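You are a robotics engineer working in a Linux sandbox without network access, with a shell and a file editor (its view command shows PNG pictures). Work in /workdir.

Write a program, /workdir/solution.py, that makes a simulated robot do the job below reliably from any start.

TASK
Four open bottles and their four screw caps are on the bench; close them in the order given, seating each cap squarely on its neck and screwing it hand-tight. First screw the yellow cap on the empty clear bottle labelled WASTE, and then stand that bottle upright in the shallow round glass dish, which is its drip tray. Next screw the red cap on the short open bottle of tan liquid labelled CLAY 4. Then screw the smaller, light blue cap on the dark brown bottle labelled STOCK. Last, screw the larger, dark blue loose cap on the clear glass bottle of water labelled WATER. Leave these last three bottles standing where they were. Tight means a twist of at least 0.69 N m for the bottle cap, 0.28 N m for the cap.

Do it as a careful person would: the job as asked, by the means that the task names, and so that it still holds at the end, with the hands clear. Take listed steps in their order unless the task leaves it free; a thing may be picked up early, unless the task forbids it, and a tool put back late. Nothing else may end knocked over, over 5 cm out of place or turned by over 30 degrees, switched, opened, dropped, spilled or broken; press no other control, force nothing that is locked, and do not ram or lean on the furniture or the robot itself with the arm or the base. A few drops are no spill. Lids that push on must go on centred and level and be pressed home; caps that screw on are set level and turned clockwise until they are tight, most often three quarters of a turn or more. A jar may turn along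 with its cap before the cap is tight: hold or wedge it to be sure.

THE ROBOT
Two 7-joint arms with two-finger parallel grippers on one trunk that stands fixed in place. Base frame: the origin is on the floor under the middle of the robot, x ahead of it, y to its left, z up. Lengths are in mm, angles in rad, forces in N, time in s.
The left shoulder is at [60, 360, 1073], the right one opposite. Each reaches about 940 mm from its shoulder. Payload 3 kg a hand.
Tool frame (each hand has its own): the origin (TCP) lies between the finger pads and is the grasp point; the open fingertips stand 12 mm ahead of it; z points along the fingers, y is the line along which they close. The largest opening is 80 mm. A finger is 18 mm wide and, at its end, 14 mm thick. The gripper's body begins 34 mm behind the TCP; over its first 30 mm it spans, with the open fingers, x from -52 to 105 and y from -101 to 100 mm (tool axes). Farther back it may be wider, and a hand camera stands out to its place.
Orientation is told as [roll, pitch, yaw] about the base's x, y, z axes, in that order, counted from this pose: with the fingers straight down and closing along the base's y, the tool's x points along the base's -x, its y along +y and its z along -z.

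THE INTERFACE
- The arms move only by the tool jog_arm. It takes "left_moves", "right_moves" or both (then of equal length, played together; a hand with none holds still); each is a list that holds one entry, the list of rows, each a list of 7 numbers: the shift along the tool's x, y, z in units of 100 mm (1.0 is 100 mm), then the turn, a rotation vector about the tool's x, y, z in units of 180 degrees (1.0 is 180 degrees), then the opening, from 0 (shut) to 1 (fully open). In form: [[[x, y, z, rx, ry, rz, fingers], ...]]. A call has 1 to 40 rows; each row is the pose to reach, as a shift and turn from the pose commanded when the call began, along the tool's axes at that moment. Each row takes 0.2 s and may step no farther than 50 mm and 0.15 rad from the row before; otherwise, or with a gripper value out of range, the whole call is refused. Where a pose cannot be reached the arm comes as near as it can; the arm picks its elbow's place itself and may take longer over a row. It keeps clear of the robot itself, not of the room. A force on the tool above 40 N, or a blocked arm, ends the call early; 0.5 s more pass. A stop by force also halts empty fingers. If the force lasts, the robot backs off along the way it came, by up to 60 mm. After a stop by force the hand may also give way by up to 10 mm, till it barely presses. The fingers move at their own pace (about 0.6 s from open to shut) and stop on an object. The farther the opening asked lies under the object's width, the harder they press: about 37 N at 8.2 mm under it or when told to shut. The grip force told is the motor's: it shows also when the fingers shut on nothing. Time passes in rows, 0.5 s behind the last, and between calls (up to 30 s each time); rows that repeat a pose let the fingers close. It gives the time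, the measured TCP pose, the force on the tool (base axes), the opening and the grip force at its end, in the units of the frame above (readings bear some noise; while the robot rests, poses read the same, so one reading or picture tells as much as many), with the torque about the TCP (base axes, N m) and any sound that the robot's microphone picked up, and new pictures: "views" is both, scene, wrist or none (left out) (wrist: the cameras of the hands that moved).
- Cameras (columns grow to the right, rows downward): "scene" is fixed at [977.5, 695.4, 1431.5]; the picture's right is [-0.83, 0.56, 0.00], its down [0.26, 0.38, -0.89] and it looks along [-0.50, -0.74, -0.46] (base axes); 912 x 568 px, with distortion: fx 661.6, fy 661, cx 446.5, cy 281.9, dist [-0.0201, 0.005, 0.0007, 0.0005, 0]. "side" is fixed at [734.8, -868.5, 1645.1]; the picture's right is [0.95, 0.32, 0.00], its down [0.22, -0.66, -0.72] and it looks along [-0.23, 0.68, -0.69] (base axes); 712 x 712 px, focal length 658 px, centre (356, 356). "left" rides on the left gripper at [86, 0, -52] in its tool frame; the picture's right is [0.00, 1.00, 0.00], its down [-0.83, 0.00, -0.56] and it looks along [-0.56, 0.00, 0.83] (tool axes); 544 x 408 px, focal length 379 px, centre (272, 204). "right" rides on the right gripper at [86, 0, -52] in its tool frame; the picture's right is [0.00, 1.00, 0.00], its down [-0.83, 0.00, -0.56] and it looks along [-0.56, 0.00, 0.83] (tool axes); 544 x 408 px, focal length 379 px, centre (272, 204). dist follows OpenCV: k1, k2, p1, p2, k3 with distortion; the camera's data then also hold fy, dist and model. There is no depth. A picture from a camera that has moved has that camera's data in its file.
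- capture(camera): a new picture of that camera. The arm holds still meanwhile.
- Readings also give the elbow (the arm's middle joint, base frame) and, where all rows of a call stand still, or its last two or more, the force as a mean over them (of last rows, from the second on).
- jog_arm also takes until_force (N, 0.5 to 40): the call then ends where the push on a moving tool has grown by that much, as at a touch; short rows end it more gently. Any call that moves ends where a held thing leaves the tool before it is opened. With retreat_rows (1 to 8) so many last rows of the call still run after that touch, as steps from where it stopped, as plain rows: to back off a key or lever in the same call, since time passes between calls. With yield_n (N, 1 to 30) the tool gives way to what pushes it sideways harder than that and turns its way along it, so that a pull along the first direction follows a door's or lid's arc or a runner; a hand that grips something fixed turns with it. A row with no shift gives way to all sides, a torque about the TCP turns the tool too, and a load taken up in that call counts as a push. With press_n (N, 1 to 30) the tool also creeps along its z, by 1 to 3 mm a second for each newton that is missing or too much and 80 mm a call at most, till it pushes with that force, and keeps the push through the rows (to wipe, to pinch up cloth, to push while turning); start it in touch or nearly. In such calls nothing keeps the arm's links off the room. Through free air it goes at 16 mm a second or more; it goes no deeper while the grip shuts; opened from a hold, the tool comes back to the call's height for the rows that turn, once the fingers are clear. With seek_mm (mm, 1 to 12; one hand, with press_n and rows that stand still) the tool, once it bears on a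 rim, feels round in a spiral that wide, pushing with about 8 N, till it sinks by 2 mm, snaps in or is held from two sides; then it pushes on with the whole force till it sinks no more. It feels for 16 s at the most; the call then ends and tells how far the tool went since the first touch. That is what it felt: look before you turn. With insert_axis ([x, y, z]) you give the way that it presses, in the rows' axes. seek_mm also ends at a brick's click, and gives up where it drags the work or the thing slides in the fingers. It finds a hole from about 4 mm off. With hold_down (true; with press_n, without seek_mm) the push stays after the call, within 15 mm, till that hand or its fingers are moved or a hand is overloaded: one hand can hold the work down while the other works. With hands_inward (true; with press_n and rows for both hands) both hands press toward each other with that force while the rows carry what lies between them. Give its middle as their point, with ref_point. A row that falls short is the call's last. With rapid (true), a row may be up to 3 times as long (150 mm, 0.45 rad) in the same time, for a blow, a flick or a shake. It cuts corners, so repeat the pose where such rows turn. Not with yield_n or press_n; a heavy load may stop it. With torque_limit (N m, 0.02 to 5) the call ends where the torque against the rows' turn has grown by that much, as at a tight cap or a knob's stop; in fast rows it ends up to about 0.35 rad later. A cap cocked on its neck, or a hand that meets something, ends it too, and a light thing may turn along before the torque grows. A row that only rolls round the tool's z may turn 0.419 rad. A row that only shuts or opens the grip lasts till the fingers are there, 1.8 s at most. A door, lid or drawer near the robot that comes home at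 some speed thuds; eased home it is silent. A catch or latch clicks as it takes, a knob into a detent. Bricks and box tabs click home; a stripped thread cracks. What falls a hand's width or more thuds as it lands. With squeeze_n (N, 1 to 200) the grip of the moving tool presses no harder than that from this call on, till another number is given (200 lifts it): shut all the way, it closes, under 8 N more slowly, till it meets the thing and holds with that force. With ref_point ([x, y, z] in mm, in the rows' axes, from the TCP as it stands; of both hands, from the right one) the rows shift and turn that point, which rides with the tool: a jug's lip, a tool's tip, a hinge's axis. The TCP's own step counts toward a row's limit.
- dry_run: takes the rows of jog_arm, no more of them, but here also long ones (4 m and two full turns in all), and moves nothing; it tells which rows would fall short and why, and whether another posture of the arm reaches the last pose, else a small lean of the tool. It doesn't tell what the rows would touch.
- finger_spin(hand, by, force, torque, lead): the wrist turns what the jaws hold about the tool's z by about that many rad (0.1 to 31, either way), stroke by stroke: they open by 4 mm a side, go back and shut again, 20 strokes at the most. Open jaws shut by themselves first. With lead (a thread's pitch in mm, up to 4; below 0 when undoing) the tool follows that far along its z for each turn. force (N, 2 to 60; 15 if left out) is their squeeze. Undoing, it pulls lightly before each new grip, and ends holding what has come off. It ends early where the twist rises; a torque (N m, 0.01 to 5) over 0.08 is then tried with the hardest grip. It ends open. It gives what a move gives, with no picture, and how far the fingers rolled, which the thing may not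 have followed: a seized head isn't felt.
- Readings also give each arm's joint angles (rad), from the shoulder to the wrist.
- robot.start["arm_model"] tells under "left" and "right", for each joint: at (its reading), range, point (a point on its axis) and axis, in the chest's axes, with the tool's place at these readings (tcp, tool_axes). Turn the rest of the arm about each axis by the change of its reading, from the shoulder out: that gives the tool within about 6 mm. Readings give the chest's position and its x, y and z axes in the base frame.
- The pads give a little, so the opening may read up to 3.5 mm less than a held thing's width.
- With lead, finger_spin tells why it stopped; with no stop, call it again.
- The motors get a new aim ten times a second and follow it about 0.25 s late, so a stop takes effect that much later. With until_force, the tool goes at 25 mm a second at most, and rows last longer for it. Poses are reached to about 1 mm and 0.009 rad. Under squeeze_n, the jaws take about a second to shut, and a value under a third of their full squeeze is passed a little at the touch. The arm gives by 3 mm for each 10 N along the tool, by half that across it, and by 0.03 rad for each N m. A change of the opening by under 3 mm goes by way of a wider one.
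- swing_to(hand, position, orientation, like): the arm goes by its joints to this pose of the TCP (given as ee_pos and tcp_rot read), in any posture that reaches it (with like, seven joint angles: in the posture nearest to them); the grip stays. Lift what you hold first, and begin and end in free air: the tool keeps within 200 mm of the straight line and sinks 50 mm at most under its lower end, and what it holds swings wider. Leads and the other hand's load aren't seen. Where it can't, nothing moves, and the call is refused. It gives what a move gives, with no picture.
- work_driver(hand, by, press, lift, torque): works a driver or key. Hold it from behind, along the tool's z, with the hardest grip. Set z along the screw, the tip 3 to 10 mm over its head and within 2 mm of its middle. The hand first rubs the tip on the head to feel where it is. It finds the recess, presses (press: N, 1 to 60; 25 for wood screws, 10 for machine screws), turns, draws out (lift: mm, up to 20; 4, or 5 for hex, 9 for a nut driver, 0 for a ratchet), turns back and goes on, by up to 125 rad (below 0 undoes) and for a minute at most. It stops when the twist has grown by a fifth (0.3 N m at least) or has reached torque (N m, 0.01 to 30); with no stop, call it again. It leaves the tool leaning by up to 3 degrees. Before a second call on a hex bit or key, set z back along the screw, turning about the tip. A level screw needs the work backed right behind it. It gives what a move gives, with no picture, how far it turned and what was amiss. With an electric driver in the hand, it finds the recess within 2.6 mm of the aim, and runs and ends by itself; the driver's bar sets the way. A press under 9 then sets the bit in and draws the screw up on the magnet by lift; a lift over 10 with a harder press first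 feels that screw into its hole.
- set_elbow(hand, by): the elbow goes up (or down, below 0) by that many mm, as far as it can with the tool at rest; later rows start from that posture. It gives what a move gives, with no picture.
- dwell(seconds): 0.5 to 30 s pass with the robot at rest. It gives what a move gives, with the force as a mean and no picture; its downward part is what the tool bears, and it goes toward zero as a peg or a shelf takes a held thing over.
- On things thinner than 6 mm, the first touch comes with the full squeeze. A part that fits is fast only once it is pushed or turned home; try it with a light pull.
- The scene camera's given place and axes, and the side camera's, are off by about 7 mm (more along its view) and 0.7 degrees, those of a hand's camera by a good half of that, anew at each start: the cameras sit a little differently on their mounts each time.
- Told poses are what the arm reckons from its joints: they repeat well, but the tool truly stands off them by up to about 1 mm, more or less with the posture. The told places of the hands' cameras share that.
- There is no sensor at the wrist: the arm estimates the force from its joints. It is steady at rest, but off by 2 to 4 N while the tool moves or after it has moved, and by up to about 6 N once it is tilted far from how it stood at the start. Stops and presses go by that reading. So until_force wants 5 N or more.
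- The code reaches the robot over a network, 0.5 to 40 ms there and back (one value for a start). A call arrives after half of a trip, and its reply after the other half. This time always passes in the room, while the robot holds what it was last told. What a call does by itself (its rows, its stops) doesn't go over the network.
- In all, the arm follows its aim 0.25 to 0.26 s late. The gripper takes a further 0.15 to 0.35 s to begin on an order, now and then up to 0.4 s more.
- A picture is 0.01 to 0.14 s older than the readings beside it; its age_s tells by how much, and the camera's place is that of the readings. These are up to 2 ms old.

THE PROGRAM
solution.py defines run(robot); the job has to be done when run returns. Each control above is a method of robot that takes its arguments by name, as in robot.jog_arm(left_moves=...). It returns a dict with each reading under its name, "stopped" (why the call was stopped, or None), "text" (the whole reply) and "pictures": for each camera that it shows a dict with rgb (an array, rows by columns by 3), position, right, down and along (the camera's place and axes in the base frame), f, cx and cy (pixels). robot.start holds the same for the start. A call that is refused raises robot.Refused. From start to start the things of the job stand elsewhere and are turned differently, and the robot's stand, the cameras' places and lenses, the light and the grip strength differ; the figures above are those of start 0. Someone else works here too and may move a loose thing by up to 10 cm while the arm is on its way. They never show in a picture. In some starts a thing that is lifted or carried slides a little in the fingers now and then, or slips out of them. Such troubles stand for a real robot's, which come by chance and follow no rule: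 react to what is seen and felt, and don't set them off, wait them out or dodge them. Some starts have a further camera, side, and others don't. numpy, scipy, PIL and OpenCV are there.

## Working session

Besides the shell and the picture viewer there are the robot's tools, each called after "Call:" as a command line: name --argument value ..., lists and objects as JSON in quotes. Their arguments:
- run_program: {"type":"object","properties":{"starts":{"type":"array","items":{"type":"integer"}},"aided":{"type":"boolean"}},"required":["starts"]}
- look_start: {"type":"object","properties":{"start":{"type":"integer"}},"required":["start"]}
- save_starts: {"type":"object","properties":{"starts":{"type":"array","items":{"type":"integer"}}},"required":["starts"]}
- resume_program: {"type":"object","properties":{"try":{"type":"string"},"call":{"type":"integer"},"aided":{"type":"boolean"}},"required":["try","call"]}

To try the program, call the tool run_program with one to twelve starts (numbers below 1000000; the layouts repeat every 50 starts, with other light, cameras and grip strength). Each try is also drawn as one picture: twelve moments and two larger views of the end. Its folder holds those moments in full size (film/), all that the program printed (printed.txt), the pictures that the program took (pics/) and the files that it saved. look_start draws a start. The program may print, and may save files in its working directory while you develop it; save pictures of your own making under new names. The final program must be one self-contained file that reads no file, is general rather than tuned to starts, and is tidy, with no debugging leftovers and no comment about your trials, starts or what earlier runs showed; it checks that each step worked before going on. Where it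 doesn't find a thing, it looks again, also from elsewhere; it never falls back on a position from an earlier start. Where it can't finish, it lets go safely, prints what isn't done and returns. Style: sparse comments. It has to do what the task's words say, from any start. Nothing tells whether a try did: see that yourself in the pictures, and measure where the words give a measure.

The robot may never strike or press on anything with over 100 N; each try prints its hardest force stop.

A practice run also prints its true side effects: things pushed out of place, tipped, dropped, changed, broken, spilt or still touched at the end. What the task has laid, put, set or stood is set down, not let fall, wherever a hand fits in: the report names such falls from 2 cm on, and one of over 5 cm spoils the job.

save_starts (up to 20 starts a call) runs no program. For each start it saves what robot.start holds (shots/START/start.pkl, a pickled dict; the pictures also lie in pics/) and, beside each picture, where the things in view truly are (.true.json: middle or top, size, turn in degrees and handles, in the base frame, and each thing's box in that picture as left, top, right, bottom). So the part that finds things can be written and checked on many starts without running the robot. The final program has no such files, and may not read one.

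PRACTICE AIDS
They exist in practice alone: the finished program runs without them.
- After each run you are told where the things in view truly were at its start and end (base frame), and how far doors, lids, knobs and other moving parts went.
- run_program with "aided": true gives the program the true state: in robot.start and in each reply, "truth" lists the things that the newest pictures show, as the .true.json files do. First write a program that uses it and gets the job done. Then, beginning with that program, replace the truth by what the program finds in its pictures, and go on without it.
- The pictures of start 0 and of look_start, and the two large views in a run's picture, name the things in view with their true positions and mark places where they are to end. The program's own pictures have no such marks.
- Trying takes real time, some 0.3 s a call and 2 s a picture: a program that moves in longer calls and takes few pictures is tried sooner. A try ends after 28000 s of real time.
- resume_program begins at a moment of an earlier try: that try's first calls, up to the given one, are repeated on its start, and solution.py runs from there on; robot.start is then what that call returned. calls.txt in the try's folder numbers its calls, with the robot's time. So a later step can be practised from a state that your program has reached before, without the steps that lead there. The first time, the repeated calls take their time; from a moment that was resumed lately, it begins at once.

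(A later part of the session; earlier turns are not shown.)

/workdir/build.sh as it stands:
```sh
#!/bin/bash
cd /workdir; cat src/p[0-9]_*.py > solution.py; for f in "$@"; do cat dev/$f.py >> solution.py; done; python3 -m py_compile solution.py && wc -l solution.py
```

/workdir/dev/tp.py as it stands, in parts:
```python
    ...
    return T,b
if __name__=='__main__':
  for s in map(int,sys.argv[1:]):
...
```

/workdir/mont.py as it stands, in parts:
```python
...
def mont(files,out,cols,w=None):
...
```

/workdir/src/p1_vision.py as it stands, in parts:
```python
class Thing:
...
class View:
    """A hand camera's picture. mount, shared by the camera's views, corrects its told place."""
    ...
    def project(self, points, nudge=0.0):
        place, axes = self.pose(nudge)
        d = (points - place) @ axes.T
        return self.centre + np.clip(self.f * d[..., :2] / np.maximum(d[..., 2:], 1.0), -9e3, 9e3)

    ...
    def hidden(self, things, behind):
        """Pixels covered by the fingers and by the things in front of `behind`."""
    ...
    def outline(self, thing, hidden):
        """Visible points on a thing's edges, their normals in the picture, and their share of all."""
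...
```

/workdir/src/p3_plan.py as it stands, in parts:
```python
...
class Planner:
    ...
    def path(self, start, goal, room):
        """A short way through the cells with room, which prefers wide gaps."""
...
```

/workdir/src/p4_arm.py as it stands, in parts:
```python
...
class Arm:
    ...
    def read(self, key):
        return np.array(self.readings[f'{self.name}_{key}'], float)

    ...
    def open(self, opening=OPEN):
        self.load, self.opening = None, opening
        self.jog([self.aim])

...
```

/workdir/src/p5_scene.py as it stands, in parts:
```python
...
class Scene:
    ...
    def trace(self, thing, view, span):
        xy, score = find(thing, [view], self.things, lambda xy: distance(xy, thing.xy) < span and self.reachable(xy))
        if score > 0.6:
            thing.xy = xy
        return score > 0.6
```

View /workdir/runs/008_start0/film.png

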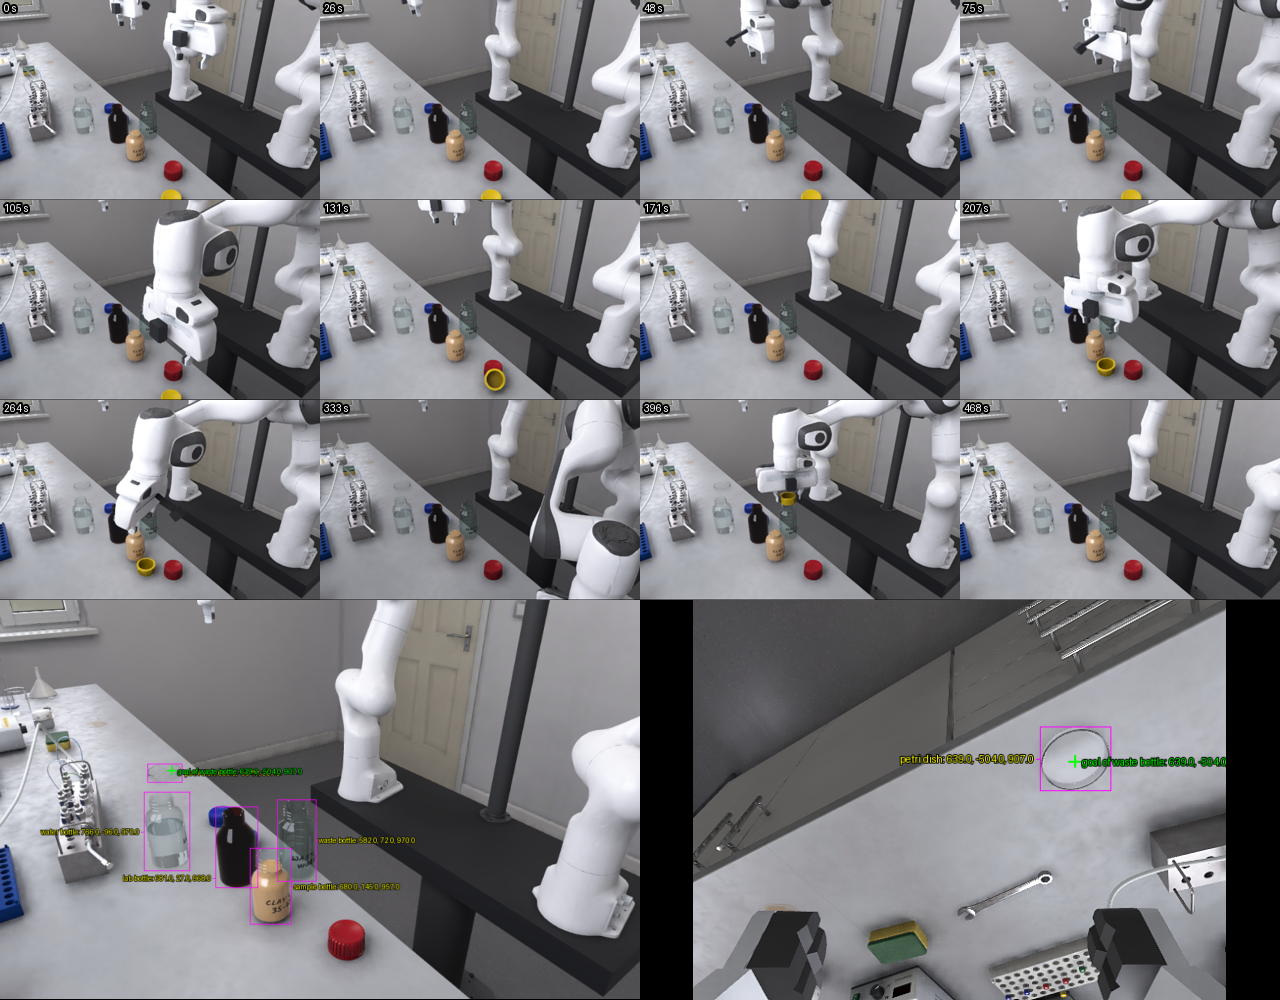

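```bash
cd /workdir && cat > lg.sh <<'E'
#!/bin/bash
# lg.sh run from to  : compact log
awk -v a=$2 -v b=$3 '$1>=a && $1<=b' runs/$1/log.txt | grep -v "${4:-belief\|= find\|0.50 -> \|= trace.*False}" | sed -E 's/ t= *[0-9.]+ +/ /; s/\[ +/[/g; s/ +\]/]/g; s/  +/ /g; s/ \([0-9.]+s\)//; s/stopped in row ([0-9]+) \([a-z]+ hand\): the force on the tool changed[^]]*/TOUCH \1/; s/\{.until_force.: ([0-9.]+)\}/uf\1/; s/\{.views.: .wrist.\}/view/; s/jog //' | cut -c1-${W:-200}
E
chmod +x lg.sh; ./lg.sh 008_start1 44 50 "= find"; ./lg.sh 008_start1 66 135
```

```text
 44 l 9 p=[699.1 310.5 1085.2] r=[-0.1 0. -4.3] F=[0.3 -2. 0.7] M=[0.15 0.07 0.16] w=80.1 g=0.1
 45 l 2 view p=[699.3 310.4 1085.] r=[-0.1 0.1 -4.3] F=[0.2 -1.7 -0.4] M=[0.03 0.01 0.02] w=80.1 g=0.1
 45 = belief yellow cap@[700.73 310.9]^0.0 -> (1.00, 0.91) 
 45 = confirm yellow cap@[700.21 310.17]^0.0 view45 -> True yellow cap@[700.73 310.9]^0.0
 46 l 6 uf9 p=[700.1 311.2 921.6] r=[-0.1 0.1 -4.3] F=[0.3 -0.1 0.9] M=[-0.03 0.01 0.29] w=72.1 g=0.0
 47 l 1 {'squeeze_n': 200.0} p=[700.1 311.2 921.5] r=[-0.1 0.1 -4.3] F=[0.3 -0.4 1.] M=[-0.03 0.02 0.26] w=56.0 g=28.5
 47 >> seat Stroke(left tilt 0 74..-226) yellow cap@[700.75 311.15]^0.0 WASTE bottle@[612.98 87.73]^0.0
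 47 >> hover left WASTE bottle@[612.98 87.73]^0.0 1.29 0.00
 48 l 20 p=[612.9 87.7 1094.8] r=[0. -0.1 73.6] F=[-0.1 -1.2 0.8] M=[-0.03 0.04 0.17] w=56.0 g=29.2
 49 l 2 view p=[612.9 87.8 1095.] r=[0.1 -0.1 73.6] F=[0. -1.1 0.5] M=[-0.07 0.02 0.15] w=56.0 g=29.1
 49 TRUE bottle cap (612.0, 87.0, 1087.0) -12.0 0 [1073.0, 1100.0]
 49 = belief WASTE bottle@[613.21 88.43]^0.0 -> (0.77, 0.89) 
 49 = confirm WASTE bottle@[612.98 87.73]^0.0 view49 -> True WASTE bottle@[613.21 88.43]^0.0
 49 = belief yellow cap@[614.98 91.33]^173.5 -> (0.28, 0.67) 
 49 = confirm yellow cap@[613.03 88.53]^173.5 view49 0.08 4 -> True yellow cap@[614.98 91.33]^173.5
 49 !! TROUBLE seat Trouble('the yellow cap has slid in the fingers')
 49 >> recover 
 50 l 21 p=[444.6 550.5 1289.9] r=[-0.1 -0.1 26.7] F=[1.1 -0.9 0.2] M=[-0.05 0.33 -0.03] w=56.0 g=28.9
 50 >> let_go right
 66 l 24 p=[710.1 201. 1134.7] r=[0. 0.2 -1.4] F=[-0.6 0. 0.6] M=[-0.16 -0.04 0.07] w=72.1 g=0.0
 67 l 3 p=[710.2 200.4 1084.6] r=[-0.1 -0.2 6.] F=[-0.7 0.8 0.9] M=[-0.14 -0.02 0.07] w=72.1 g=0.0
 68 l 2 view p=[710.4 200.4 1084.8] r=[-0.1 -0.2 5.9] F=[-0.6 0.8 0.8] M=[-0.33 0.09 0.03] w=72.1 g=0.0
 68 TRUE bottle cap (708.0, 198.0, 913.0) 112.0 0 [900.0, 926.0]
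 68 = confirm yellow cap@[710.94 200.11]^0.0 view68 -> True yellow cap@[709.18 199.52]^0.0
 69 l 6 uf9 p=[709.2 200.3 921.8] r=[-0.1 -0.2 5.9] F=[0.2 -0.7 1.2] M=[-0.11 -0.01 0.01] w=72.1 g=0.0
 70 l 1 {'squeeze_n': 200.0} p=[709.3 200.4 921.8] r=[-0.1 -0.2 5.9] F=[0.4 -0.8 0.9] M=[-0.05 -0.07 0.03] w=53.5 g=29.2
 70 >> seat Stroke(left tilt 0 74..-226) yellow cap@[709.09 200.38]^0.0 WASTE bottle@[613.12 87.61]^0.0
 70 >> hover left WASTE bottle@[613.12 87.61]^0.0 1.29 0.00
 71 l 19 p=[612.1 88.8 1094.6] r=[-0.2 0.3 73.3] F=[-1.5 -1.3 0.5] M=[0.03 -0.34 0.11] w=53.5 g=29.4
 72 l 2 view p=[612.2 88.5 1094.5] r=[-0.1 0.3 73.3] F=[-1.1 -1.4 0.6] M=[-0.06 -0.11 0.02] w=53.5 g=29.1
 72 TRUE bottle cap (611.0, 86.0, 1086.0) 180.0 1 [1073.0, 1099.0]
 72 = confirm WASTE bottle@[613.12 87.61]^0.0 view72 -> True WASTE bottle@[613.39 88.56]^0.0
 72 = confirm yellow cap@[612.08 88.11]^172.7 view72 0.08 4 -> True yellow cap@[611.47 87.65]^172.7
 73 l 1 uf9 p=[614.2 89.8 1074.3] r=[-0.3 0.1 73.7] F=[-0.2 -0.4 0.2] M=[-0.2 -0.02 0.08] w=53.5 g=29.0
 74 l 3 uf6 p=[613.6 89. 1067.1] r=[-0.2 0. 73.7] F=[-0.1 0.1 0.7] M=[-0.14 0.04 0.16] w=53.5 g=29.4
 75 l 1 p=[615.3 89.3 1066.8] r=[-0.3 0.1 73.7] F=[-0.1 -0.2 0.1] M=[-0.01 0.05 0.18] w=53.5 g=28.5
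 76 l 17 uf6.0 p=[614.6 89.6 1061.7] r=[-0.3 0. 73.7] F=[0. 0.1 0.3] M=[-0.06 0.2 0.11] w=53.5 g=28.8 ['TOUCH 6]
 77 l 1 p=[614.8 89.4 1066.3] r=[-0.3 0.1 73.7] F=[0.5 -0.1 -1.2] M=[-0.18 0.15 -0.12] w=53.5 g=28.6
 78 l 1 p=[614.7 89.4 1065.9] r=[-0.3 0.1 73.7] F=[0.4 -0.1 -1.1] M=[-0.19 0.08 -0.07] w=53.5 g=28.8
 79 l 17 uf6.0 p=[615.1 89.2 1061.8] r=[-0.2 0. 73.6] F=[-0.9 0.1 0.1] M=[-0.08 -0.12 0.08] w=53.5 g=29.3 ['TOUCH 5]
 80 l 1 p=[615.1 89.5 1066.1] r=[-0.3 0.1 73.7] F=[-0.6 -0.1 -0.5] M=[0. -0.03 0.11] w=53.5 g=29.0
 81 l 1 p=[614.4 89.9 1065.6] r=[-0.3 0.1 73.7] F=[-0.3 -0.5 -0.5] M=[-0.04 0. -0.03] w=53.5 g=28.8
 82 l 17 uf6.0 p=[614.6 89.7 1042.5] r=[-0.2 0. 73.7] F=[0.2 0.4 1.5] M=[-0.17 0.01 0.09] w=53.5 g=28.8 ['TOUCH 14]
 82 >> start_thread Stroke(left tilt 0 74..-226) yellow cap@[613.94 88.93]^120.7 WASTE bottle@[613.39 88.56]^0.0
 83 l 2 p=[614.7 89.5 1042.5] r=[-0.2 0. 73.7] F=[-0.1 0.4 4.8] M=[-0.1 0.09 0.01] w=53.5 g=28.8
 84 l 21 p=[613.6 88.3 1041.] r=[0. -0.2 -91.5] F=[-0.2 0.1 5.8] M=[-0.04 0.05 0.11] w=53.5 g=28.9
 85 l 7 p=[613. 89.3 1040.4] r=[0.1 -0.1 -146.4] F=[0.2 -2.2 6.6] M=[-0.09 -0.06 0.11] w=53.5 g=28.6
 86 l 1 p=[613.1 89.2 1040.4] r=[0. -0.2 -146.4] F=[0.5 -1.7 1.1] M=[0. -0.02 0.13] w=53.5 g=28.7
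 86 >> let_go left
 87 l 1 p=[613.1 89.2 1040.3] r=[0. -0.2 -146.4] F=[-0.2 -1.4 0.4] M=[0.11 -0.07 0.15] w=71.8 g=0.0
 88 l 5 p=[612.6 89.6 1084.9] r=[0. -0.2 -146.4] F=[1.7 -0.1 -1.7] M=[-0.1 0.15 -0.11] w=71.8 g=0.1
 88 >> tighten WASTE bottle@[613.94 88.93]^0.0 0.69 0.95
 88 >> review [613.94 88.93]
 88 >> overlook [669.6 -71.] 0
 89 l 24 p=[465.6 528.7 1283.8] r=[0. -0.1 17.4] F=[0.1 -1.4 -1.1] M=[0.1 0.08 0.] w=71.8 g=0.1
 90 l 1 p=[452. 541.1 1289.7] r=[0. 0. 24.6] F=[0.1 -1.7 0.2] M=[0.2 0.01 0.04] w=71.8 g=0.1
 91 r 21 p=[545.1 -128.1 1290.8] r=[0.2 7.1 25.9] F=[0.3 0.1 0.4] M=[-0.03 0.06 -0.05] w=72.1 g=0.1
 92 r 1 p=[547.5 -129. 1289.2] r=[-0.2 6.9 25.3] F=[-0.4 0.6 0.2] M=[-0.05 0.08 0.] w=72.1 g=0.0
 93 r 2 view p=[547.5 -129. 1289.4] r=[-0.2 6.9 25.3] F=[-0.4 1.1 -0.4] M=[-0.12 0.08 0.02] w=72.1 g=0.0
 93 TRUE waste bottle (614.0, 89.0, 970.0) -117.0 0 [900.0, 1040.0]
 93 TRUE bottle cap (614.0, 89.0, 1032.0) -40.0 0 [1019.0, 1045.0]
 93 >> overlook [799.95 155.18] 0
 94 r 19 p=[396. -626. 1288.7] r=[0.3 -0.2 -38.5] F=[0.6 1.5 0.7] M=[-0.12 0.05 0.03] w=72.1 g=0.0
 95 r 1 p=[398.1 -625.9 1291.] r=[-0.3 0.3 -38.4] F=[-0.8 -0.7 0.] M=[0.14 -0.1 0.05] w=72.1 g=0.0
 96 l 18 p=[665.2 192.6 1290.3] r=[-0.1 7. -15.5] F=[-1.1 0.6 -1.] M=[-0.13 -0.06 0.04] w=71.8 g=0.1
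 97 l 2 view p=[665.5 192.8 1289.5] r=[-0.1 7.1 -15.5] F=[-1. -0.1 0.] M=[-0.07 -0.05 0.07] w=71.8 g=0.1
 97 = tightening WASTE bottle@[614.05 89.18]^0.0 [614.05 89.18] -> (Hold(right az -5 h 58.0 so 58 q [1.63 0.83 -0.88 1.87 -1.72 0.8 -0.42]), Stroke(left tilt 0 44..-56)) 
 97 >> take_hold WASTE bottle@[614.05 89.18]^0.0 Hold(right az -5 h 58.0 so 58 q [1.63 0.83 -0.88 1.87 -1.72 0.8 -0.42])
 98 l 15 p=[452. 541.2 1290.2] r=[0.1 0.2 24.7] F=[1.2 -1.2 -0.6] M=[-0.08 0.03 0.11] w=71.8 g=0.1
 99 l 1 p=[450.6 540. 1289.9] r=[-0.3 -0.1 24.7] F=[0.5 -0.5 -0.8] M=[-0.01 0.03 0.16] w=71.8 g=0.0
100 r 1 p=[397.9 -626.1 1290.9] r=[-0.3 0.3 -38.4] F=[1.3 0.1 0.4] M=[-0.06 0.17 -0.01] w=80.1 g=0.1
101 swi r 0 p=[524.1 97.1 1199.7] r=[-46.5 89.9 128.4] F=[-2.4 -0.2 -1.1] M=[-0.07 -0.44 0.11] w=80.1 g=0.1 | other F=[0.3 0.2 0.5] M=[-0.07 0.14 0.1] q=[1.5 0.08 -0.51 2.05 -1.8 1.14 -0.95]
102 r 3 p=[524.5 96.3 1120.] r=[179.4 89.8 -5.7] F=[-2.9 0.8 -1.3] M=[-0.16 -0.34 0.09] w=80.1 g=0.1 | other F=[0.1 -0.8 0.8] M=[-0.04 0.12 0.04] q=[1.57 0.22 -0.58 2.09 -1.82 1.14 -0.78]
103 r 2 view p=[524.6 96.4 1120.4] r=[163.9 90. -21.1] F=[-3.7 1.1 -1.2] M=[-0.15 -0.34 0.03] w=80.1 g=0.1 | other F=[0.3 -1. 0.6] M=[-0.02 0.15 0.07] q=[1.57 0.22 -0.58 2.09 -1.82 1.13 -0.78]
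103 = confirm WASTE bottle@[614.05 89.18]^0.0 view103 0.15 -> True WASTE bottle@[613.89 87.91]^0.0
104 r 7 uf10 p=[557. 93.6 958.5] r=[169.4 90. -15.8] F=[-2.5 1.2 -1.8] M=[-0.19 -0.4 0.1] w=80.1 g=0.0 | other F=[0.3 -0.7 0.3] M=[-0.03 0.11 0.06] q=[1.46 0.6 -0.53 2. -1.84 1.08 -0.47]
105 r 7 uf10 p=[609.3 89.2 958.3] r=[159.3 90. -25.8] F=[-2.3 2.5 -1.2] M=[-0.09 -0.31 -0.09] w=80.1 g=0.1 | other F=[0.5 -0.7 0.1] M=[0.06 0.09 0.01] q=[1.37 0.67 -0.55 1.89 -1.88 1. -0.47]
106 r 1 {'squeeze_n': 200.0} p=[609.1 89.3 958.4] r=[162.8 90. -22.3] F=[-2.8 1.9 -0.7] M=[-0.07 -0.29 -0.03] w=68.9 g=28.7 | other F=[0.7 -0.6 0.1] M=[0.07 0.06 0.03] q=[1.37 0.67 -0.55 1.89 -1.88 1.
106 >> turn_home WASTE bottle@[614.02 88.86]^0.0 right Stroke(left tilt 0 44..-56) 0.69 0.95
107 l 25 p=[613.7 88.7 1100.5] r=[-0.1 0.1 43.8] F=[1.2 -0.9 1.2] M=[-0.03 0.23 0.03] w=71.8 g=0.0 | other F=[-3.6 1. -0.5] M=[-0.21 -0.32 0.] q=[0.18 0.2 0.3 1.75 -0.06 1.2 1.26]
108 l 3 uf9 p=[614.1 88.2 1041.8] r=[-0.1 0.1 43.8] F=[-0.1 -0.4 0.7] M=[-0.15 0.04 0.13] w=71.8 g=0.0 | other F=[-2.6 1.4 -1.3] M=[-0.25 -0.35 0.08] q=[0.19 0.24 0.29 1.84 -0.07 1.07 1.27]
109 l 1 {'squeeze_n': 200.0} p=[614. 88.5 1041.9] r=[-0.1 0.1 43.8] F=[-0.6 0. 0.8] M=[-0.05 0.04 0.03] w=55.6 g=28.4 | other F=[-1.2 -0.4 -1.8] M=[-0.22 -0.4 0.15] q=[0.19 0.24 0.29 1.84 -0.07 1.07 1
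110 l 5 p=[614. 88.5 1041.9] r=[-0.1 0.1 43.8] F=[-0.8 0.2 0.9] M=[-0.08 0.05 0.06] w=55.6 g=28.9 | other F=[-1.2 -0.6 -1.7] M=[-0.22 -0.39 0.15] q=[0.19 0.24 0.29 1.84 -0.07 1.07 1.27]
111 l 4 p=[614.2 88.3 1042.] r=[0.1 0. 35.8] F=[-2.3 1. 0.3] M=[-0.13 0.04 0.06] w=55.6 g=28.3 | other F=[-1.1 0.3 -1.7] M=[-0.18 -0.36 0.08] q=[0.18 0.24 0.3 1.84 -0.08 1.07 1.14]
112 l 4 p=[614. 88.7 1041.8] r=[-0.1 0. 27.8] F=[-0.3 0.5 2.1] M=[-0.06 0. 0.13] w=55.6 g=29.4 | other F=[-3.3 1.2 -0.7] M=[-0.19 -0.31 0.05] q=[0.17 0.24 0.31 1.84 -0.08 1.07 0.99]
113 l 4 p=[614.1 88.8 1041.4] r=[-0.1 0. 19.9] F=[-2.1 0.1 1.9] M=[-0.01 0.08 0.1] w=55.6 g=28.8 | other F=[-2.1 0.9 -0.9] M=[-0.21 -0.34 0.04] q=[0.15 0.24 0.33 1.84 -0.09 1.07 0.86]
114 l 4 p=[613.9 88.9 1041.3] r=[-0.1 -0.1 11.8] F=[-0.9 0.6 3.2] M=[-0.19 -0.05 -0.03] w=55.6 g=29.0 | other F=[-2.3 -0.5 0.] M=[-0.17 -0.3 0.18] q=[0.14 0.24 0.34 1.84 -0.09 1.07 0.72]
115 l 4 p=[614.1 88.8 1041.2] r=[0. 0. 3.8] F=[-0.8 1.1 2.9] M=[-0.06 -0.03 0.04] w=55.6 g=28.5 | other F=[-1.9 -1.8 0.] M=[-0.14 -0.23 0.22] q=[0.13 0.25 0.35 1.84 -0.09 1.07 0.58]
116 l 4 p=[614. 89.2 1041.1] r=[-0.2 0. -4.1] F=[-0.7 1.3 4.2] M=[-0.18 -0.05 0.18] w=55.6 g=28.9 | other F=[-1.3 -1.4 -0.5] M=[-0.19 -0.31 0.22] q=[0.12 0.25 0.36 1.84 -0.1 1.07 0.45]
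117 l 4 p=[614.1 89. 1041.1] r=[-0.1 0. -12.] F=[-1. 1.8 2.8] M=[-0.11 0.2 0.14] w=55.6 g=28.5 | other F=[-2.1 -1.6 -0.1] M=[-0.18 -0.22 0.2] q=[0.11 0.25 0.38 1.84 -0.1 1.07 0.31]
118 l 4 p=[614.1 89. 1041.] r=[0. 0. -20.] F=[0.1 2.5 4.] M=[-0.1 0. 0.05] w=55.6 g=28.8 | other F=[-1.7 -2. -0.2] M=[-0.15 -0.26 0.17] q=[0.1 0.25 0.39 1.84 -0.11 1.07 0.18]
119 l 4 p=[614.2 89.5 1041.1] r=[-0.1 -0.2 -28.1] F=[-2.7 1.3 3.2] M=[0.12 0.08 0.05] w=55.6 g=28.6 | other F=[-1.5 -0.2 -0.3] M=[-0.09 -0.18 0.02] q=[0.08 0.25 0.4 1.85 -0.11 1.07 0.04]
120 l 4 p=[614.5 89. 1041.1] r=[0. 0. -36.2] F=[-1.3 3.4 3.5] M=[0.02 0.03 0.17] w=55.6 g=28.6 | other F=[-2. -1.7 -0.2] M=[-0.02 -0.18 -0.02] q=[0.07 0.25 0.41 1.84 -0.12 1.07 -0.1]
121 l 4 p=[614.6 89.1 1041.] r=[0. 0. -44.2] F=[-2.5 2.1 4.] M=[0.06 -0.12 0.1] w=55.6 g=28.7 | other F=[-2.1 -1.7 -0.3] M=[-0.04 -0.19 -0.04] q=[0.06 0.26 0.43 1.84 -0.12 1.07 -0.24]
122 l 4 p=[614.6 89.1 1041.] r=[0. 0.1 -52.2] F=[-0.8 3.1 3.9] M=[0. 0.06 0.1] w=55.6 g=28.6 | other F=[-2.3 -1.9 -1.3] M=[-0.05 -0.31 -0.02] q=[0.05 0.26 0.44 1.84 -0.12 1.07 -0.37]
123 l 3 p=[614.4 89.3 1040.9] r=[0. 0. -56.] F=[1.9 2.7 3.7] M=[-0.03 0.08 -0.1] w=55.6 g=28.6 | other F=[-3.1 -1.9 -0.8] M=[-0.06 -0.3 -0.04] q=[0.04 0.26 0.45 1.84 -0.13 1.07 -0.44]
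124 l 1 p=[614.4 89.5 1040.7] r=[-0.1 0. -56.] F=[0.6 -0.1 1.] M=[-0.24 0.04 0.13] w=71.8 g=0.1 | other F=[-2.4 1.1 -0.8] M=[-0.22 -0.3 0.03] q=[0.04 0.26 0.45 1.84 -0.12 1.07 -0.44]
125 l 13 p=[613.3 87.6 1041.] r=[-0.2 -0.1 44.1] F=[-0.5 -1. 0.] M=[0.02 -0.06 0.04] w=71.8 g=0.0 | other F=[-2.1 0.9 0.4] M=[-0.21 -0.1 0.07] q=[0.21 0.24 0.26 1.85 -0.07 1.06 1.27]
126 l 2 p=[613.8 88.5 1040.] r=[-0.1 -0.1 43.9] F=[-0.2 -0.7 0.7] M=[0.09 0. -0.02] w=71.8 g=0.1 | other F=[-1.8 0.2 -0.4] M=[-0.2 -0.21 0.13] q=[0.21 0.24 0.26 1.85 -0.07 1.06 1.27]
127 l 1 {'squeeze_n': 200.0} p=[613.9 88.5 1040.] r=[-0.1 -0.1 43.9] F=[-0.3 -0.9 0.9] M=[0.08 -0.04 -0.02] w=54.2 g=28.5 | other F=[-2.3 0.5 -0.7] M=[-0.21 -0.21 0.14] q=[0.21 0.24 0.26 1.85 -0.07 1.
128 l 5 p=[613.9 88.5 1040.] r=[-0.1 -0.1 43.9] F=[-0.2 -1. 0.8] M=[0.09 -0.08 0.02] w=54.2 g=29.0 | other F=[-2.3 0.3 -0.5] M=[-0.22 -0.2 0.15] q=[0.21 0.24 0.26 1.85 -0.07 1.06 1.27]
129 l 4 p=[613.8 88.5 1039.9] r=[-0.1 -0.1 36.] F=[-0.5 -1.2 -0.4] M=[0.01 0.04 0.18] w=54.2 g=29.2 | other F=[-3.2 -0.3 -0.8] M=[-0.21 -0.23 0.12] q=[0.2 0.24 0.27 1.85 -0.07 1.06 1.13]
130 l 4 p=[613.9 88.8 1039.8] r=[-0.1 -0.1 28.] F=[-1.9 -2.4 0.2] M=[0.08 -0.13 0.1] w=54.2 g=29.5 | other F=[-2.1 1.4 -1.2] M=[-0.25 -0.29 0.08] q=[0.19 0.24 0.29 1.85 -0.08 1.06 1.]
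131 l 4 p=[613.8 88.9 1039.8] r=[-0.1 -0.1 20.1] F=[-1.6 -1.2 0.1] M=[0. -0.11 0.09] w=54.2 g=28.9 | other F=[-2.2 1.4 -1.7] M=[-0.25 -0.35 0.03] q=[0.18 0.24 0.3 1.85 -0.08 1.06 0.86]
132 l 4 p=[614.2 88.4 1039.7] r=[0. -0.1 11.7] F=[-1.5 0.3 0.6] M=[-0.08 0.05 0.12] w=54.2 g=28.8 | other F=[-0.2 -0.1 -1.4] M=[-0.2 -0.31 -0.03] q=[0.17 0.24 0.31 1.84 -0.09 1.06 0.72]
133 l 4 p=[613.8 89. 1039.6] r=[-0.1 -0.1 3.9] F=[-0.7 0.3 0.7] M=[-0.19 0.03 0.13] w=54.2 g=28.8 | other F=[-1.1 0.7 -0.7] M=[-0.19 -0.28 -0.01] q=[0.15 0.24 0.32 1.85 -0.09 1.06 0.58]
134 l 4 p=[614.2 88.9 1039.6] r=[-0.1 0. -4.] F=[-2.2 0.4 -0.9] M=[-0.16 -0.13 0.22] w=54.2 g=29.3 | other F=[-1.1 0.6 -1.1] M=[-0.19 -0.32 -0.16] q=[0.14 0.25 0.34 1.84 -0.09 1.06 0.45]
135 l 3 p=[614.1 89.1 1039.5] r=[-0.1 0. -6.2] F=[-2.5 0.3 -0.7] M=[-0.03 -0.06 0.22] w=54.2 g=28.9 | other F=[-1.5 0.2 -1.3] M=[-0.2 -0.38 -0.23] q=[0.14 0.24 0.34 1.85 -0.09 1.06 0.41]
```

```bash
cd /workdir && cat > dev/tq.py <<'E'
import re,sys,numpy as np
# torque traces while tightening
for run in sys.argv[1:]:
    on=False
    for l in open(f'runs/{run}/log.txt'):
        if '>> turn_home' in l: on=True;print('\n',l.strip()[:150]);continue
        if on and '>>' in l: on=False
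        if on and ' jog ' in l:
            a=lambda k,i=0:np.array(re.findall(k+r'=\[([^\]]*)\]',l)[i].split(),float)
            w=float(re.search(r' w=([\d.]+)',l)[1])
            if w<60: print(f"{a('r')[2]:.0f}:{a('M')[2]:.2f}/{a('M',1)[2]:.2f}",end=' ')
            else: print('|',end='')
            if 'heard' in l: print(re.search(r"heard[^']*",l)[0],end=' ')
E
python3 dev/tq.py 008_start1; echo; grep "TRUE.*bottle (\|TRUE.*cap (\|>> start_thread\|>> seat\|= tightening\|= route" runs/008_start1/log.txt | sed -n '9,200p' | cut -c1-170; grep -c TOUCH runs/008_start1/log.txt
```

```text
 106 t= 255.7 >> turn_home WASTE bottle@[614.02  88.86]^0.0 right Stroke(left tilt 0 44..-56) 0.69 0.95
||44:0.03/0.15 44:0.06/0.15 36:0.06/0.08 28:0.13/0.05 20:0.10/0.04 12:-0.03/0.18 4:0.04/0.22 -4:0.18/0.22 -12:0.14/0.20 -20:0.05/0.17 -28:0.05/0.02 -36:0.17/-0.02 -44:0.10/-0.04 -52:0.10/-0.02 -56:-0.10/-0.04 |||44:-0.02/0.14 44:0.02/0.15 36:0.18/0.12 28:0.10/0.08 20:0.09/0.03 12:0.12/-0.03 4:0.13/-0.01 -4:0.22/-0.16 -6:0.22/-0.23 -8:0.38/-0.24 -11:0.43/-0.31 -13:0.50/-0.46 -15:0.43/-0.55 -17:0.42/-0.59 -19:0.51/-0.62 -22:0.56/-0.68 -24:0.67/-0.73 -26:0.63/-0.58 -28:0.64/-0.56 -30:0.75/-0.60 -32:0.94/-0.96 |
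 228 t= 509.2 >> turn_home CLAY 4 bottle@[759.35 150.23]^0.0 right Stroke(left tilt -10 -127..-217) 0.69 0.95
||-127:0.06/-0.03 -127:0.03/-0.03 -135:0.13/-0.10 -143:0.07/-0.04 -150:0.15/-0.07 -159:0.07/0.01 -166:0.19/0.08 -175:0.14/0.08 177:0.18/0.06 169:0.20/-0.01 161:0.13/0.02 153:0.12/-0.08 145:0.06/-0.04 144:0.19/-0.01 |||-127:0.01/-0.03 -127:0.02/-0.04 -134:0.23/-0.14 -143:0.08/-0.09 -150:0.06/-0.03 -159:0.03/0.22 -167:0.02/0.10 -175:0.14/0.06 177:-0.07/0.03 169:0.34/-0.04 162:0.27/-0.14 154:0.47/-0.30 152:0.54/-0.42 149:0.60/-0.46 147:0.52/-0.50 145:0.82/-0.66 145:0.72/-0.71 |||-127:0.09/-0.06 -127:0.11/-0.08 -128:0.66/-0.55 -130:1.22/-1.13 |
 328 t= 707.4 >> turn_home STOCK bottle@[687.82 -30.34]^0.0 left Stroke(right tilt 0 168..58) 0.28 0.50
||||168:0.08/-0.07 168:0.08/-0.07 160:0.12/-0.10 152:0.17/-0.12 144:0.12/-0.18 142:0.09/-0.18 134:0.07/-0.15 125:0.10/-0.24 123:0.07/-0.18 115:-0.03/-0.23 107:0.08/-0.18 99:0.00/-0.04 91:0.02/-0.21 83:0.04/-0.21 75:0.08/-0.22 73:0.02/-0.24 64:0.07/-0.29 62:0.03/-0.20 58:0.08/-0.21 |||168:0.01/-0.33 168:0.00/-0.34 166:0.05/-0.09 158:0.04/-0.02 150:-0.01/0.09 141:0.12/0.05 133:0.12/-0.02 126:0.07/-0.06 118:0.11/-0.11 110:0.01/-0.12 101:0.03/-0.16 93:-0.01/-0.06 86:0.04/-0.03 77:0.09/-0.16 69:0.07/-0.26 61:0.02/-0.23 58:0.01/-0.14 |||168:0.00/0.00 168:0.01/0.02 160:0.17/-0.18 158:0.22/-0.26 156:0.27/-0.33 154:0.28/-0.34 151:0.30/-0.42 149:0.31/-0.48 147:0.41/-0.52 144:0.49/-0.55 |
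 430 t= 897.0 >> turn_home WATER bottle@[ 725.8  -192.08]^0.0 left Stroke(right tilt 0 44..-66) 0.69 0.95
||44:0.12/-0.12 44:0.12/-0.11 36:0.13/-0.08 28:0.14/-0.09 20:0.14/-0.04 12:0.06/-0.18 4:0.17/-0.20 -4:0.04/-0.24 -12:0.07/-0.21 -20:0.04/0.01 -28:0.06/-0.03 -36:0.11/0.00 -44:0.03/0.06 -52:-0.02/0.07 -60:0.00/-0.05 -66:0.12/0.03 |||44:0.01/-0.16 44:0.00/-0.17 36:0.11/-0.19 28:0.10/-0.20 20:0.15/-0.19 12:0.47/-0.47 10:0.46/-0.58 8:0.69/-0.66 6:0.62/-0.77 4:0.70/-0.68 2:0.78/-0.90 -0:0.84/-0.89 -2:0.97/-0.88 -4:1.01/-1.00 -7:0.90/-0.95 -9:0.83/-0.91 -12:0.58/-0.75 -14:0.65/-0.60 -16:0.89/-0.75 -18:1.19/-1.10 |
 32 t=  71.5         TRUE bottle cap (1092.0, 70.0, 995.0) -30.0 0 [982.0, 1008.0]
 32 t=  71.5         TRUE sample bottle (1092.0, 70.0, 953.0) -30.0 0 [900.0, 1005.0]
 47 t= 115.0 >> seat Stroke(left tilt 0 74..-226) yellow cap@[700.75 311.15]^0.0 WASTE bottle@[612.98  87.73]^0.0
 49 t= 120.5         TRUE bottle cap (612.0, 87.0, 1087.0) -12.0 0 [1073.0, 1100.0]
 54 t= 132.7         TRUE bottle cap (445.0, 550.0, 1281.0) -59.0 0 [1268.0, 1294.0]
 57 t= 142.1         TRUE bottle cap (663.0, 192.0, 1281.0) -101.0 7 [1265.0, 1297.0]
 68 t= 170.9         TRUE bottle cap (708.0, 198.0, 913.0) 112.0 0 [900.0, 926.0]
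 70 t= 179.8 >> seat Stroke(left tilt 0 74..-226) yellow cap@[709.09 200.38]^0.0 WASTE bottle@[613.12  87.61]^0.0
 72 t= 185.1         TRUE bottle cap (611.0, 86.0, 1086.0) 180.0 1 [1073.0, 1099.0]
 82 t= 197.9 >> start_thread Stroke(left tilt 0 74..-226) yellow cap@[613.94  88.93]^120.7 WASTE bottle@[613.39  88.56]^0.0
 93 t= 221.5         TRUE waste bottle (614.0, 89.0, 970.0) -117.0 0 [900.0, 1040.0]
 93 t= 221.5         TRUE bottle cap (614.0, 89.0, 1032.0) -40.0 0 [1019.0, 1045.0]
 97 t= 232.0   = tightening WASTE bottle@[614.05  89.18]^0.0 [614.05  89.18] -> (Hold(right az -5 h 58.0 so 58 q [ 1.63  0.83 -0.88  1.87 -1.72  0.8  -0.42]), Stroke(left
157 t= 339.8         TRUE bottle cap (614.0, 89.0, 1030.0) 149.0 0 [1017.0, 1043.0]
162 t= 352.7   = route WASTE bottle@[615.7   88.76]^0.0 [ 634.51 -538.2 ] (left, right) 24.00 -> Route(right tilt 0 off -0 lift 42.0 [615.7   88.76]->[ 634.51 -538.2 ] n6
170 t= 382.2         TRUE waste bottle (635.0, -539.0, 1012.0) -173.0 0 [942.0, 1082.0]
170 t= 382.2         TRUE bottle cap (635.0, -539.0, 1071.0) 92.0 0 [1058.0, 1085.0]
177 t= 391.6         TRUE waste bottle (638.0, -539.0, 974.0) -173.0 0 [904.0, 1044.0]
177 t= 391.6         TRUE bottle cap (638.0, -539.0, 1034.0) 92.0 0 [1021.0, 1047.0]
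185 t= 414.0 >> seat Stroke(left tilt 0 -35..-165) red cap@[630.78 230.5 ]^0.0 CLAY 4 bottle@[799.59 154.92]^0.0
187 t= 418.5         TRUE bottle cap (796.0, 154.0, 1074.0) -112.0 0 [1059.0, 1090.0]
191 t= 426.5 >> start_thread Stroke(left tilt 0 -35..-165) red cap@[801.11 155.54]^89.7 CLAY 4 bottle@[800.5 155.7]^0.0
207 t= 458.5         TRUE sample bottle (801.0, 154.0, 957.0) -135.0 0 [900.0, 1014.0]
210 t= 467.4         TRUE bottle cap (801.0, 154.0, 1003.0) 28.0 0 [988.0, 1019.0]
210 t= 467.4   = tightening CLAY 4 bottle@[801.84 154.69]^0.0 [760. 150.] -> (Hold(right az 8 h 58.0 so 58 q [ 1.02  1.   -0.47  1.26 -2.09  0.66 -0.47]), Stroke(left til
210 t= 467.4   = route CLAY 4 bottle@[801.84 154.69]^0.0 [760. 150.] (left, right) -> Route(left tilt 0 off 0 lift 10.0 [801.84 154.69]->[760. 150.] n5) 
225 t= 497.0         TRUE sample bottle (758.0, 149.0, 957.0) -137.0 0 [900.0, 1014.0]
225 t= 497.0         TRUE bottle cap (758.0, 149.0, 1003.0) 27.0 0 [988.0, 1019.0]
281 t= 599.1         TRUE sample bottle (758.0, 150.0, 957.0) -138.0 0 [900.0, 1014.0]
281 t= 599.1         TRUE bottle cap (758.0, 150.0, 1001.0) -151.0 0 [986.0, 1017.0]
281 t= 599.1   = route CLAY 4 bottle@[759.3  150.26]^0.0 [801.84 154.69] (left, right) -> Route(left tilt 0 off -20 lift 10.0 [759.3  150.26]->[801.84 154.69] n5) 
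292 t= 617.5         TRUE sample bottle (801.0, 154.0, 957.0) -137.0 0 [900.0, 1014.0]
292 t= 617.5         TRUE bottle cap (801.0, 154.0, 1001.0) -150.0 0 [986.0, 1017.0]
302 t= 644.3 >> seat Stroke(right tilt 0 228..-72) light blue cap@[ 619.79 -111.1 ]^0.0 STOCK bottle@[687.02 -29.8 ]^0.0
305 t= 654.2         TRUE cap (688.0, -31.0, 1082.0) 124.0 0 [1069.0, 1095.0]
309 t= 660.7 >> start_thread Stroke(right tilt 0 228..-72) light blue cap@[685.69 -30.09]^120.4 STOCK bottle@[686.29 -30.06]^0.0
320 t= 685.3         TRUE lab bottle (686.0, -31.0, 968.0) -126.0 0 [900.0, 1036.0]
320 t= 685.3         TRUE cap (686.0, -31.0, 1031.0) -95.0 0 [1018.0, 1044.0]
320 t= 685.3   = tightening STOCK bottle@[687.33 -30.54]^0.0 [687.33 -30.54] -> (Hold(left az -68 h 58.0 so 58 q [-0.19  0.74  0.68  1.83  2.01  0.84  0.35]), Stroke(righ
395 t= 814.5         TRUE lab bottle (687.0, -31.0, 968.0) -126.0 0 [900.0, 1036.0]
399 t= 822.1         TRUE cap (687.0, -31.0, 1029.0) 23.0 0 [1016.0, 1042.0]
403 t= 834.4 >> seat Stroke(right tilt 0 214..-86) dark blue cap@[ 619.33 -230.64]^0.0 WATER bottle@[ 728.35 -190.13]^0.0
406 t= 843.9         TRUE bottle cap (729.0, -191.0, 1086.0) 111.0 1 [1073.0, 1099.0]
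410 t= 850.9 >> start_thread Stroke(right tilt 0 214..-86) dark blue cap@[ 724.4  -191.07]^120.9 WATER bottle@[ 725.19 -191.33]^0.0
419 t= 867.6         TRUE water bottle (724.0, -192.0, 970.0) 68.0 0 [900.0, 1040.0]
422 t= 875.0         TRUE bottle cap (724.0, -192.0, 1032.0) -110.0 0 [1019.0, 1045.0]
422 t= 875.0   = tightening WATER bottle@[ 725.72 -192.48]^0.0 [ 725.72 -192.48] -> (Hold(left az -12 h 58.0 so 58 q [ 1.08  0.99 -0.46  1.27 -2.11  0.66 -0.47]), Stroke(
0
```

```bash
cd /workdir && W=230 ./lg.sh 008_start1 462 483; cat > dev/lv.py <<'E'
import pickle,time,sys,glob
sys.path.insert(0,'.'); import mont
exec(''.join(open(f).read() for f in sorted(glob.glob('src/p[0-9]_*.py'))))
np.set_printoptions(precision=2,suppress=True,linewidth=200)
def load(run,only=None):
    D=pickle.load(open(f'runs/{run}/views.pkl','rb'));V={}
    for d in D['views']:
        if only and d['n'] not in only: continue
        bgr=cv2.imread(f"runs/{run}/view{d['n']:03d}.png")
        v=View(dict(d['pic'],rgb=bgr[...,::-1]),d['mount'],d['tcp'],d['tool'],d['width']);v.d=d;v.bgr=bgr;v.T={}
        for n,xy,foot,cap,lev in d['things']:
            t=Thing(n,xy);t.foot=foot;t.cap=cap and Thing(cap);t.cap_level=lev;v.T[n]=t
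        V[d['n']]=v
    return V,D
def overlay(v,things=None,k=2):
    im=cv2.resize(v.bgr,None,fx=k,fy=k,interpolation=cv2.INTER_CUBIC);al=list(v.T.values())
    cv2.drawContours(im,[c*k for c in cv2.findContours(v.blocked,0,1)[0]],-1,(255,0,255))
    for t in things or al:
        p,_,_=v.outline(t,v.hidden(al,t))
        for u in v.project(p): cv2.circle(im,tuple(int(x) for x in np.rint((u+.5)*k-.5)),1,(0,255,0),-1)
    cv2.putText(im,str(v.d['n']),(5,20),0,.7,(0,0,255),2)
    return im
def drawmap(D,things):
    h,top=D['height'],D['top']
    im=cv2.applyColorMap(np.clip(h*1.18,0,255).astype(np.uint8),cv2.COLORMAP_JET);im[h==0]=200;im[~top]=60
    im=cv2.resize(im,None,fx=4,fy=4,interpolation=cv2.INTER_NEAREST)
    for t in things:
        c=(t.xy-[-100,-1150])/10*4+2;cv2.circle(im,(int(c[1]),int(c[0])),int(t.kind.radius*.4),(0,0,0),1)
    return im[80:,100:-60]
if __name__=='__main__':
    ims=[]
    for a in sys.argv[2:]:
        run,ns=a.split(':');V,D=load(run,[int(n) for n in ns.split(',') if n!='m'])
        ims+=[overlay(v) for v in V.values()]
        if 'm' in ns: ims.append(drawmap(D,list(V.values())[-1].T.values()))
    c=int(sys.argv[1]);mont.mont(ims,'v/m.png',c,min(1088,1500//c))
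E
OMP_NUM_THREADS=1 python3 dev/lv.py 3 008_start1:49,72,187,305,406,170,103,m 008_start0:87
```

```text
462 r 3 p=[725.5 -192.5 1038.2] r=[-0.1 0.4 1.8] F=[1.9 -1.7 -0.8] M=[0. 0.06 0.78] w=56.0 g=28.6 | other F=[-0.6 5.4 1.2] M=[-0.05 -0.18 -0.9] q=[0.37 0.46 -0.15 1.51 0.07 1.18 0.17]
463 r 3 p=[725.5 -192.7 1038.2] r=[-0.1 0.4 -0.3] F=[-0.1 -0.6 -0.2] M=[-0.04 0.18 0.84] w=56.0 g=29.1 | other F=[1.1 5.2 1.1] M=[-0.14 -0.12 -0.89] q=[0.37 0.46 -0.16 1.51 0.08 1.18 0.21]
464 r 3 p=[726. -192.4 1038.3] r=[-0.2 0.5 -2.3] F=[0. -2.5 1.1] M=[-0.08 0.19 0.97] w=55.6 g=29.2 | other F=[0.6 5.3 1.1] M=[-0.22 -0.1 -0.88] q=[0.38 0.47 -0.16 1.51 0.08 1.19 0.24]
465 r 3 p=[726.1 -192.5 1038.3] r=[-0.1 0.3 -4.5] F=[-1.3 -2.2 0.2] M=[-0.11 0.01 1.01] w=55.6 g=28.8 | other F=[0.3 5.6 2.] M=[-0.08 -0.01 -1.] q=[0.38 0.46 -0.17 1.51 0.08 1.18 0.28]
466 r 3 p=[726.1 -193.1 1038.1] r=[-0.2 0.3 -7.2] F=[-0.1 -0.8 -0.7] M=[-0.11 -0.11 0.9] w=55.6 g=27.9 | other F=[-0.2 5. 1.9] M=[-0.04 -0.01 -0.95] q=[0.39 0.46 -0.17 1.51 0.08 1.18 0.33]
467 r 3 p=[725.7 -193. 1038.2] r=[-0.2 0.2 -9.3] F=[2.1 -0.9 0.2] M=[-0.07 0. 0.83] w=55.3 g=27.1 | other F=[-1. 5.2 1.8] M=[-0.01 -0.1 -0.91] q=[0.39 0.46 -0.18 1.51 0.08 1.18 0.36]
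468 r 3 p=[726.2 -192.9 1038.3] r=[-0.4 0.1 -12.1] F=[3. -1. 2.3] M=[-0.26 0.11 0.58] w=54.2 g=24.8 | other F=[-1.6 5.8 1.7] M=[-0.15 -0.23 -0.75] q=[0.4 0.46 -0.19 1.51 0.08 1.18 0.41]
469 r 3 p=[725.9 -193.4 1038.6] r=[-0.1 -0.1 -14.5] F=[-0.4 -1.4 0.8] M=[-0.28 -0.17 0.65] w=53.5 g=28.4 | other F=[-0.6 4. 1.5] M=[-0.05 0.05 -0.6] q=[0.4 0.46 -0.19 1.52 0.09 1.17 0.45]
470 r 3 p=[725.9 -193.2 1038.6] r=[-0.3 0.2 -16.1] F=[0.3 -2.6 2.3] M=[-0.05 0.08 0.89] w=53.5 g=27.9 | other F=[-2.5 6.7 1.3] M=[-0.15 -0.38 -0.75] q=[0.4 0.46 -0.19 1.51 0.09 1.18 0.47]
471 r 3 p=[726.1 -193.1 1038.6] r=[-0.4 0.1 -18.1] F=[2.6 -3.2 0.8] M=[-0.16 -0.04 1.19] w=53.5 g=28.3 | other F=[-3.5 7.9 0.4] M=[-0.18 -0.27 -1.1] q=[0.41 0.47 -0.2 1.51 0.09 1.18 0.51]
472 r 1 p=[726.2 -192.7 1038.4] r=[-0.3 0.1 -18.2] F=[0. 0.5 1.9] M=[-0.06 -0.01 0.09] w=71.8 g=0.0 | other F=[1.4 2.3 1.1] M=[0.09 0.04 -0.12] q=[0.41 0.47 -0.2 1.51 0.09 1.18 0.51]
472 >> let_go right
473 r 1 p=[726.3 -192.9 1038.4] r=[-0.3 0.1 -18.2] F=[-0.7 0.5 2.1] M=[-0.06 -0.09 0.1] w=71.8 g=0.1 | other F=[1.1 2.1 1.3] M=[0.09 0.06 -0.11] q=[0.41 0.47 -0.2 1.51 0.09 1.18 0.51]
474 r 5 p=[725.3 -192.3 1083.5] r=[-0.3 0.2 -20.] F=[-0.3 -0.4 1.2] M=[0.05 -0.02 0.04] w=71.8 g=0.0 | other F=[1. 1.8 1.1] M=[0. 0.01 -0.07] q=[0.41 0.44 -0.2 1.43 0.09 1.28 0.55]
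475 r 27 p=[339.2 -687.6 1290.7] r=[-0.1 0. -49.4] F=[0.9 1.3 2.1] M=[-0.08 0.18 0.06] w=71.8 g=0.0 | other F=[2. 0.5 1.5] M=[0.1 0.04 0.11] q=[-0.1 -0.46 -0.56 1.89 -0.24 1.65 0.23]
475 >> release_hold 
476 l 1 p=[721.1 -190.7 958.2] r=[-71.3 90. 97.3] F=[1.5 1.2 1.] M=[0.06 -0.06 0.18] w=79.8 g=0.0 | other F=[-0.3 1.2 1.6] M=[-0.13 0.05 0.07] q=[1.11 1. -0.51 1.26 -2.08 0.64 -0.46]
477 l 6 p=[669. -181. 959.] r=[-134.2 90. 34.3] F=[1.1 2.6 1.6] M=[-0.06 -0.05 -0.23] w=80.1 g=0.0 | other F=[-0.3 2. 1.7] M=[-0.21 0.03 0.06] q=[1.23 0.87 -0.53 1.51 -2.12 0.74 -0.39]
478 l 13 p=[638.4 -174. 1200.3] r=[-31.5 90. 137.] F=[2.1 2. 1.] M=[0.08 0.01 -0.17] w=80.1 g=0.0 | other F=[-0.5 2.5 2.1] M=[-0.26 0. 0.01] q=[1.31 0.44 -0.6 1.6 -1.96 0.58 -0.83]
479 swi l 0 p=[479.1 459.6 1290.] r=[-0.2 0.2 13.3] F=[0. 0.2 0.9] M=[-0.06 0.1 0.18] w=80.1 g=0.0 | other F=[1.7 0.8 0.7] M=[-0.03 0.29 0.06] q=[-0.16 -0.37 -0.06 1.89 -0.02 1.62 0.02]
479 >> put_back WATER bottle@[725.8 -192.08]^0.0
479 >> clear_hands 
479 >> recover 
479 >> let_go left
480 l 1 p=[478.7 459.6 1290.1] r=[0. 0. 13.3] F=[0.3 -0.3 0.5] M=[-0.1 0.01 -0.01] w=72.1 g=0.0
481 l 2 p=[478.7 459.6 1290.] r=[0. 0. 13.3] F=[0.3 -0.2 0.5] M=[-0.12 0. 0.05] w=72.1 g=0.0
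481 >> let_go right
482 r 1 p=[338.9 -687.6 1291.] r=[-0.2 0.1 -49.4] F=[0.5 1.4 0.3] M=[-0.05 0.17 0.09] w=71.8 g=0.0
483 r 2 p=[339.1 -687.3 1292.2] r=[-0.2 0.1 -49.4] F=[-0.1 1.5 1.] M=[-0.09 0.1 0.07] w=71.8 g=0.0
483 mounts [array([-3.96, -0.7 , 3.52, -0.11, 1.48, -1.2]), array([-0.92, -2.19, 2.68, -2.24, 1.95, 0.37])]
```

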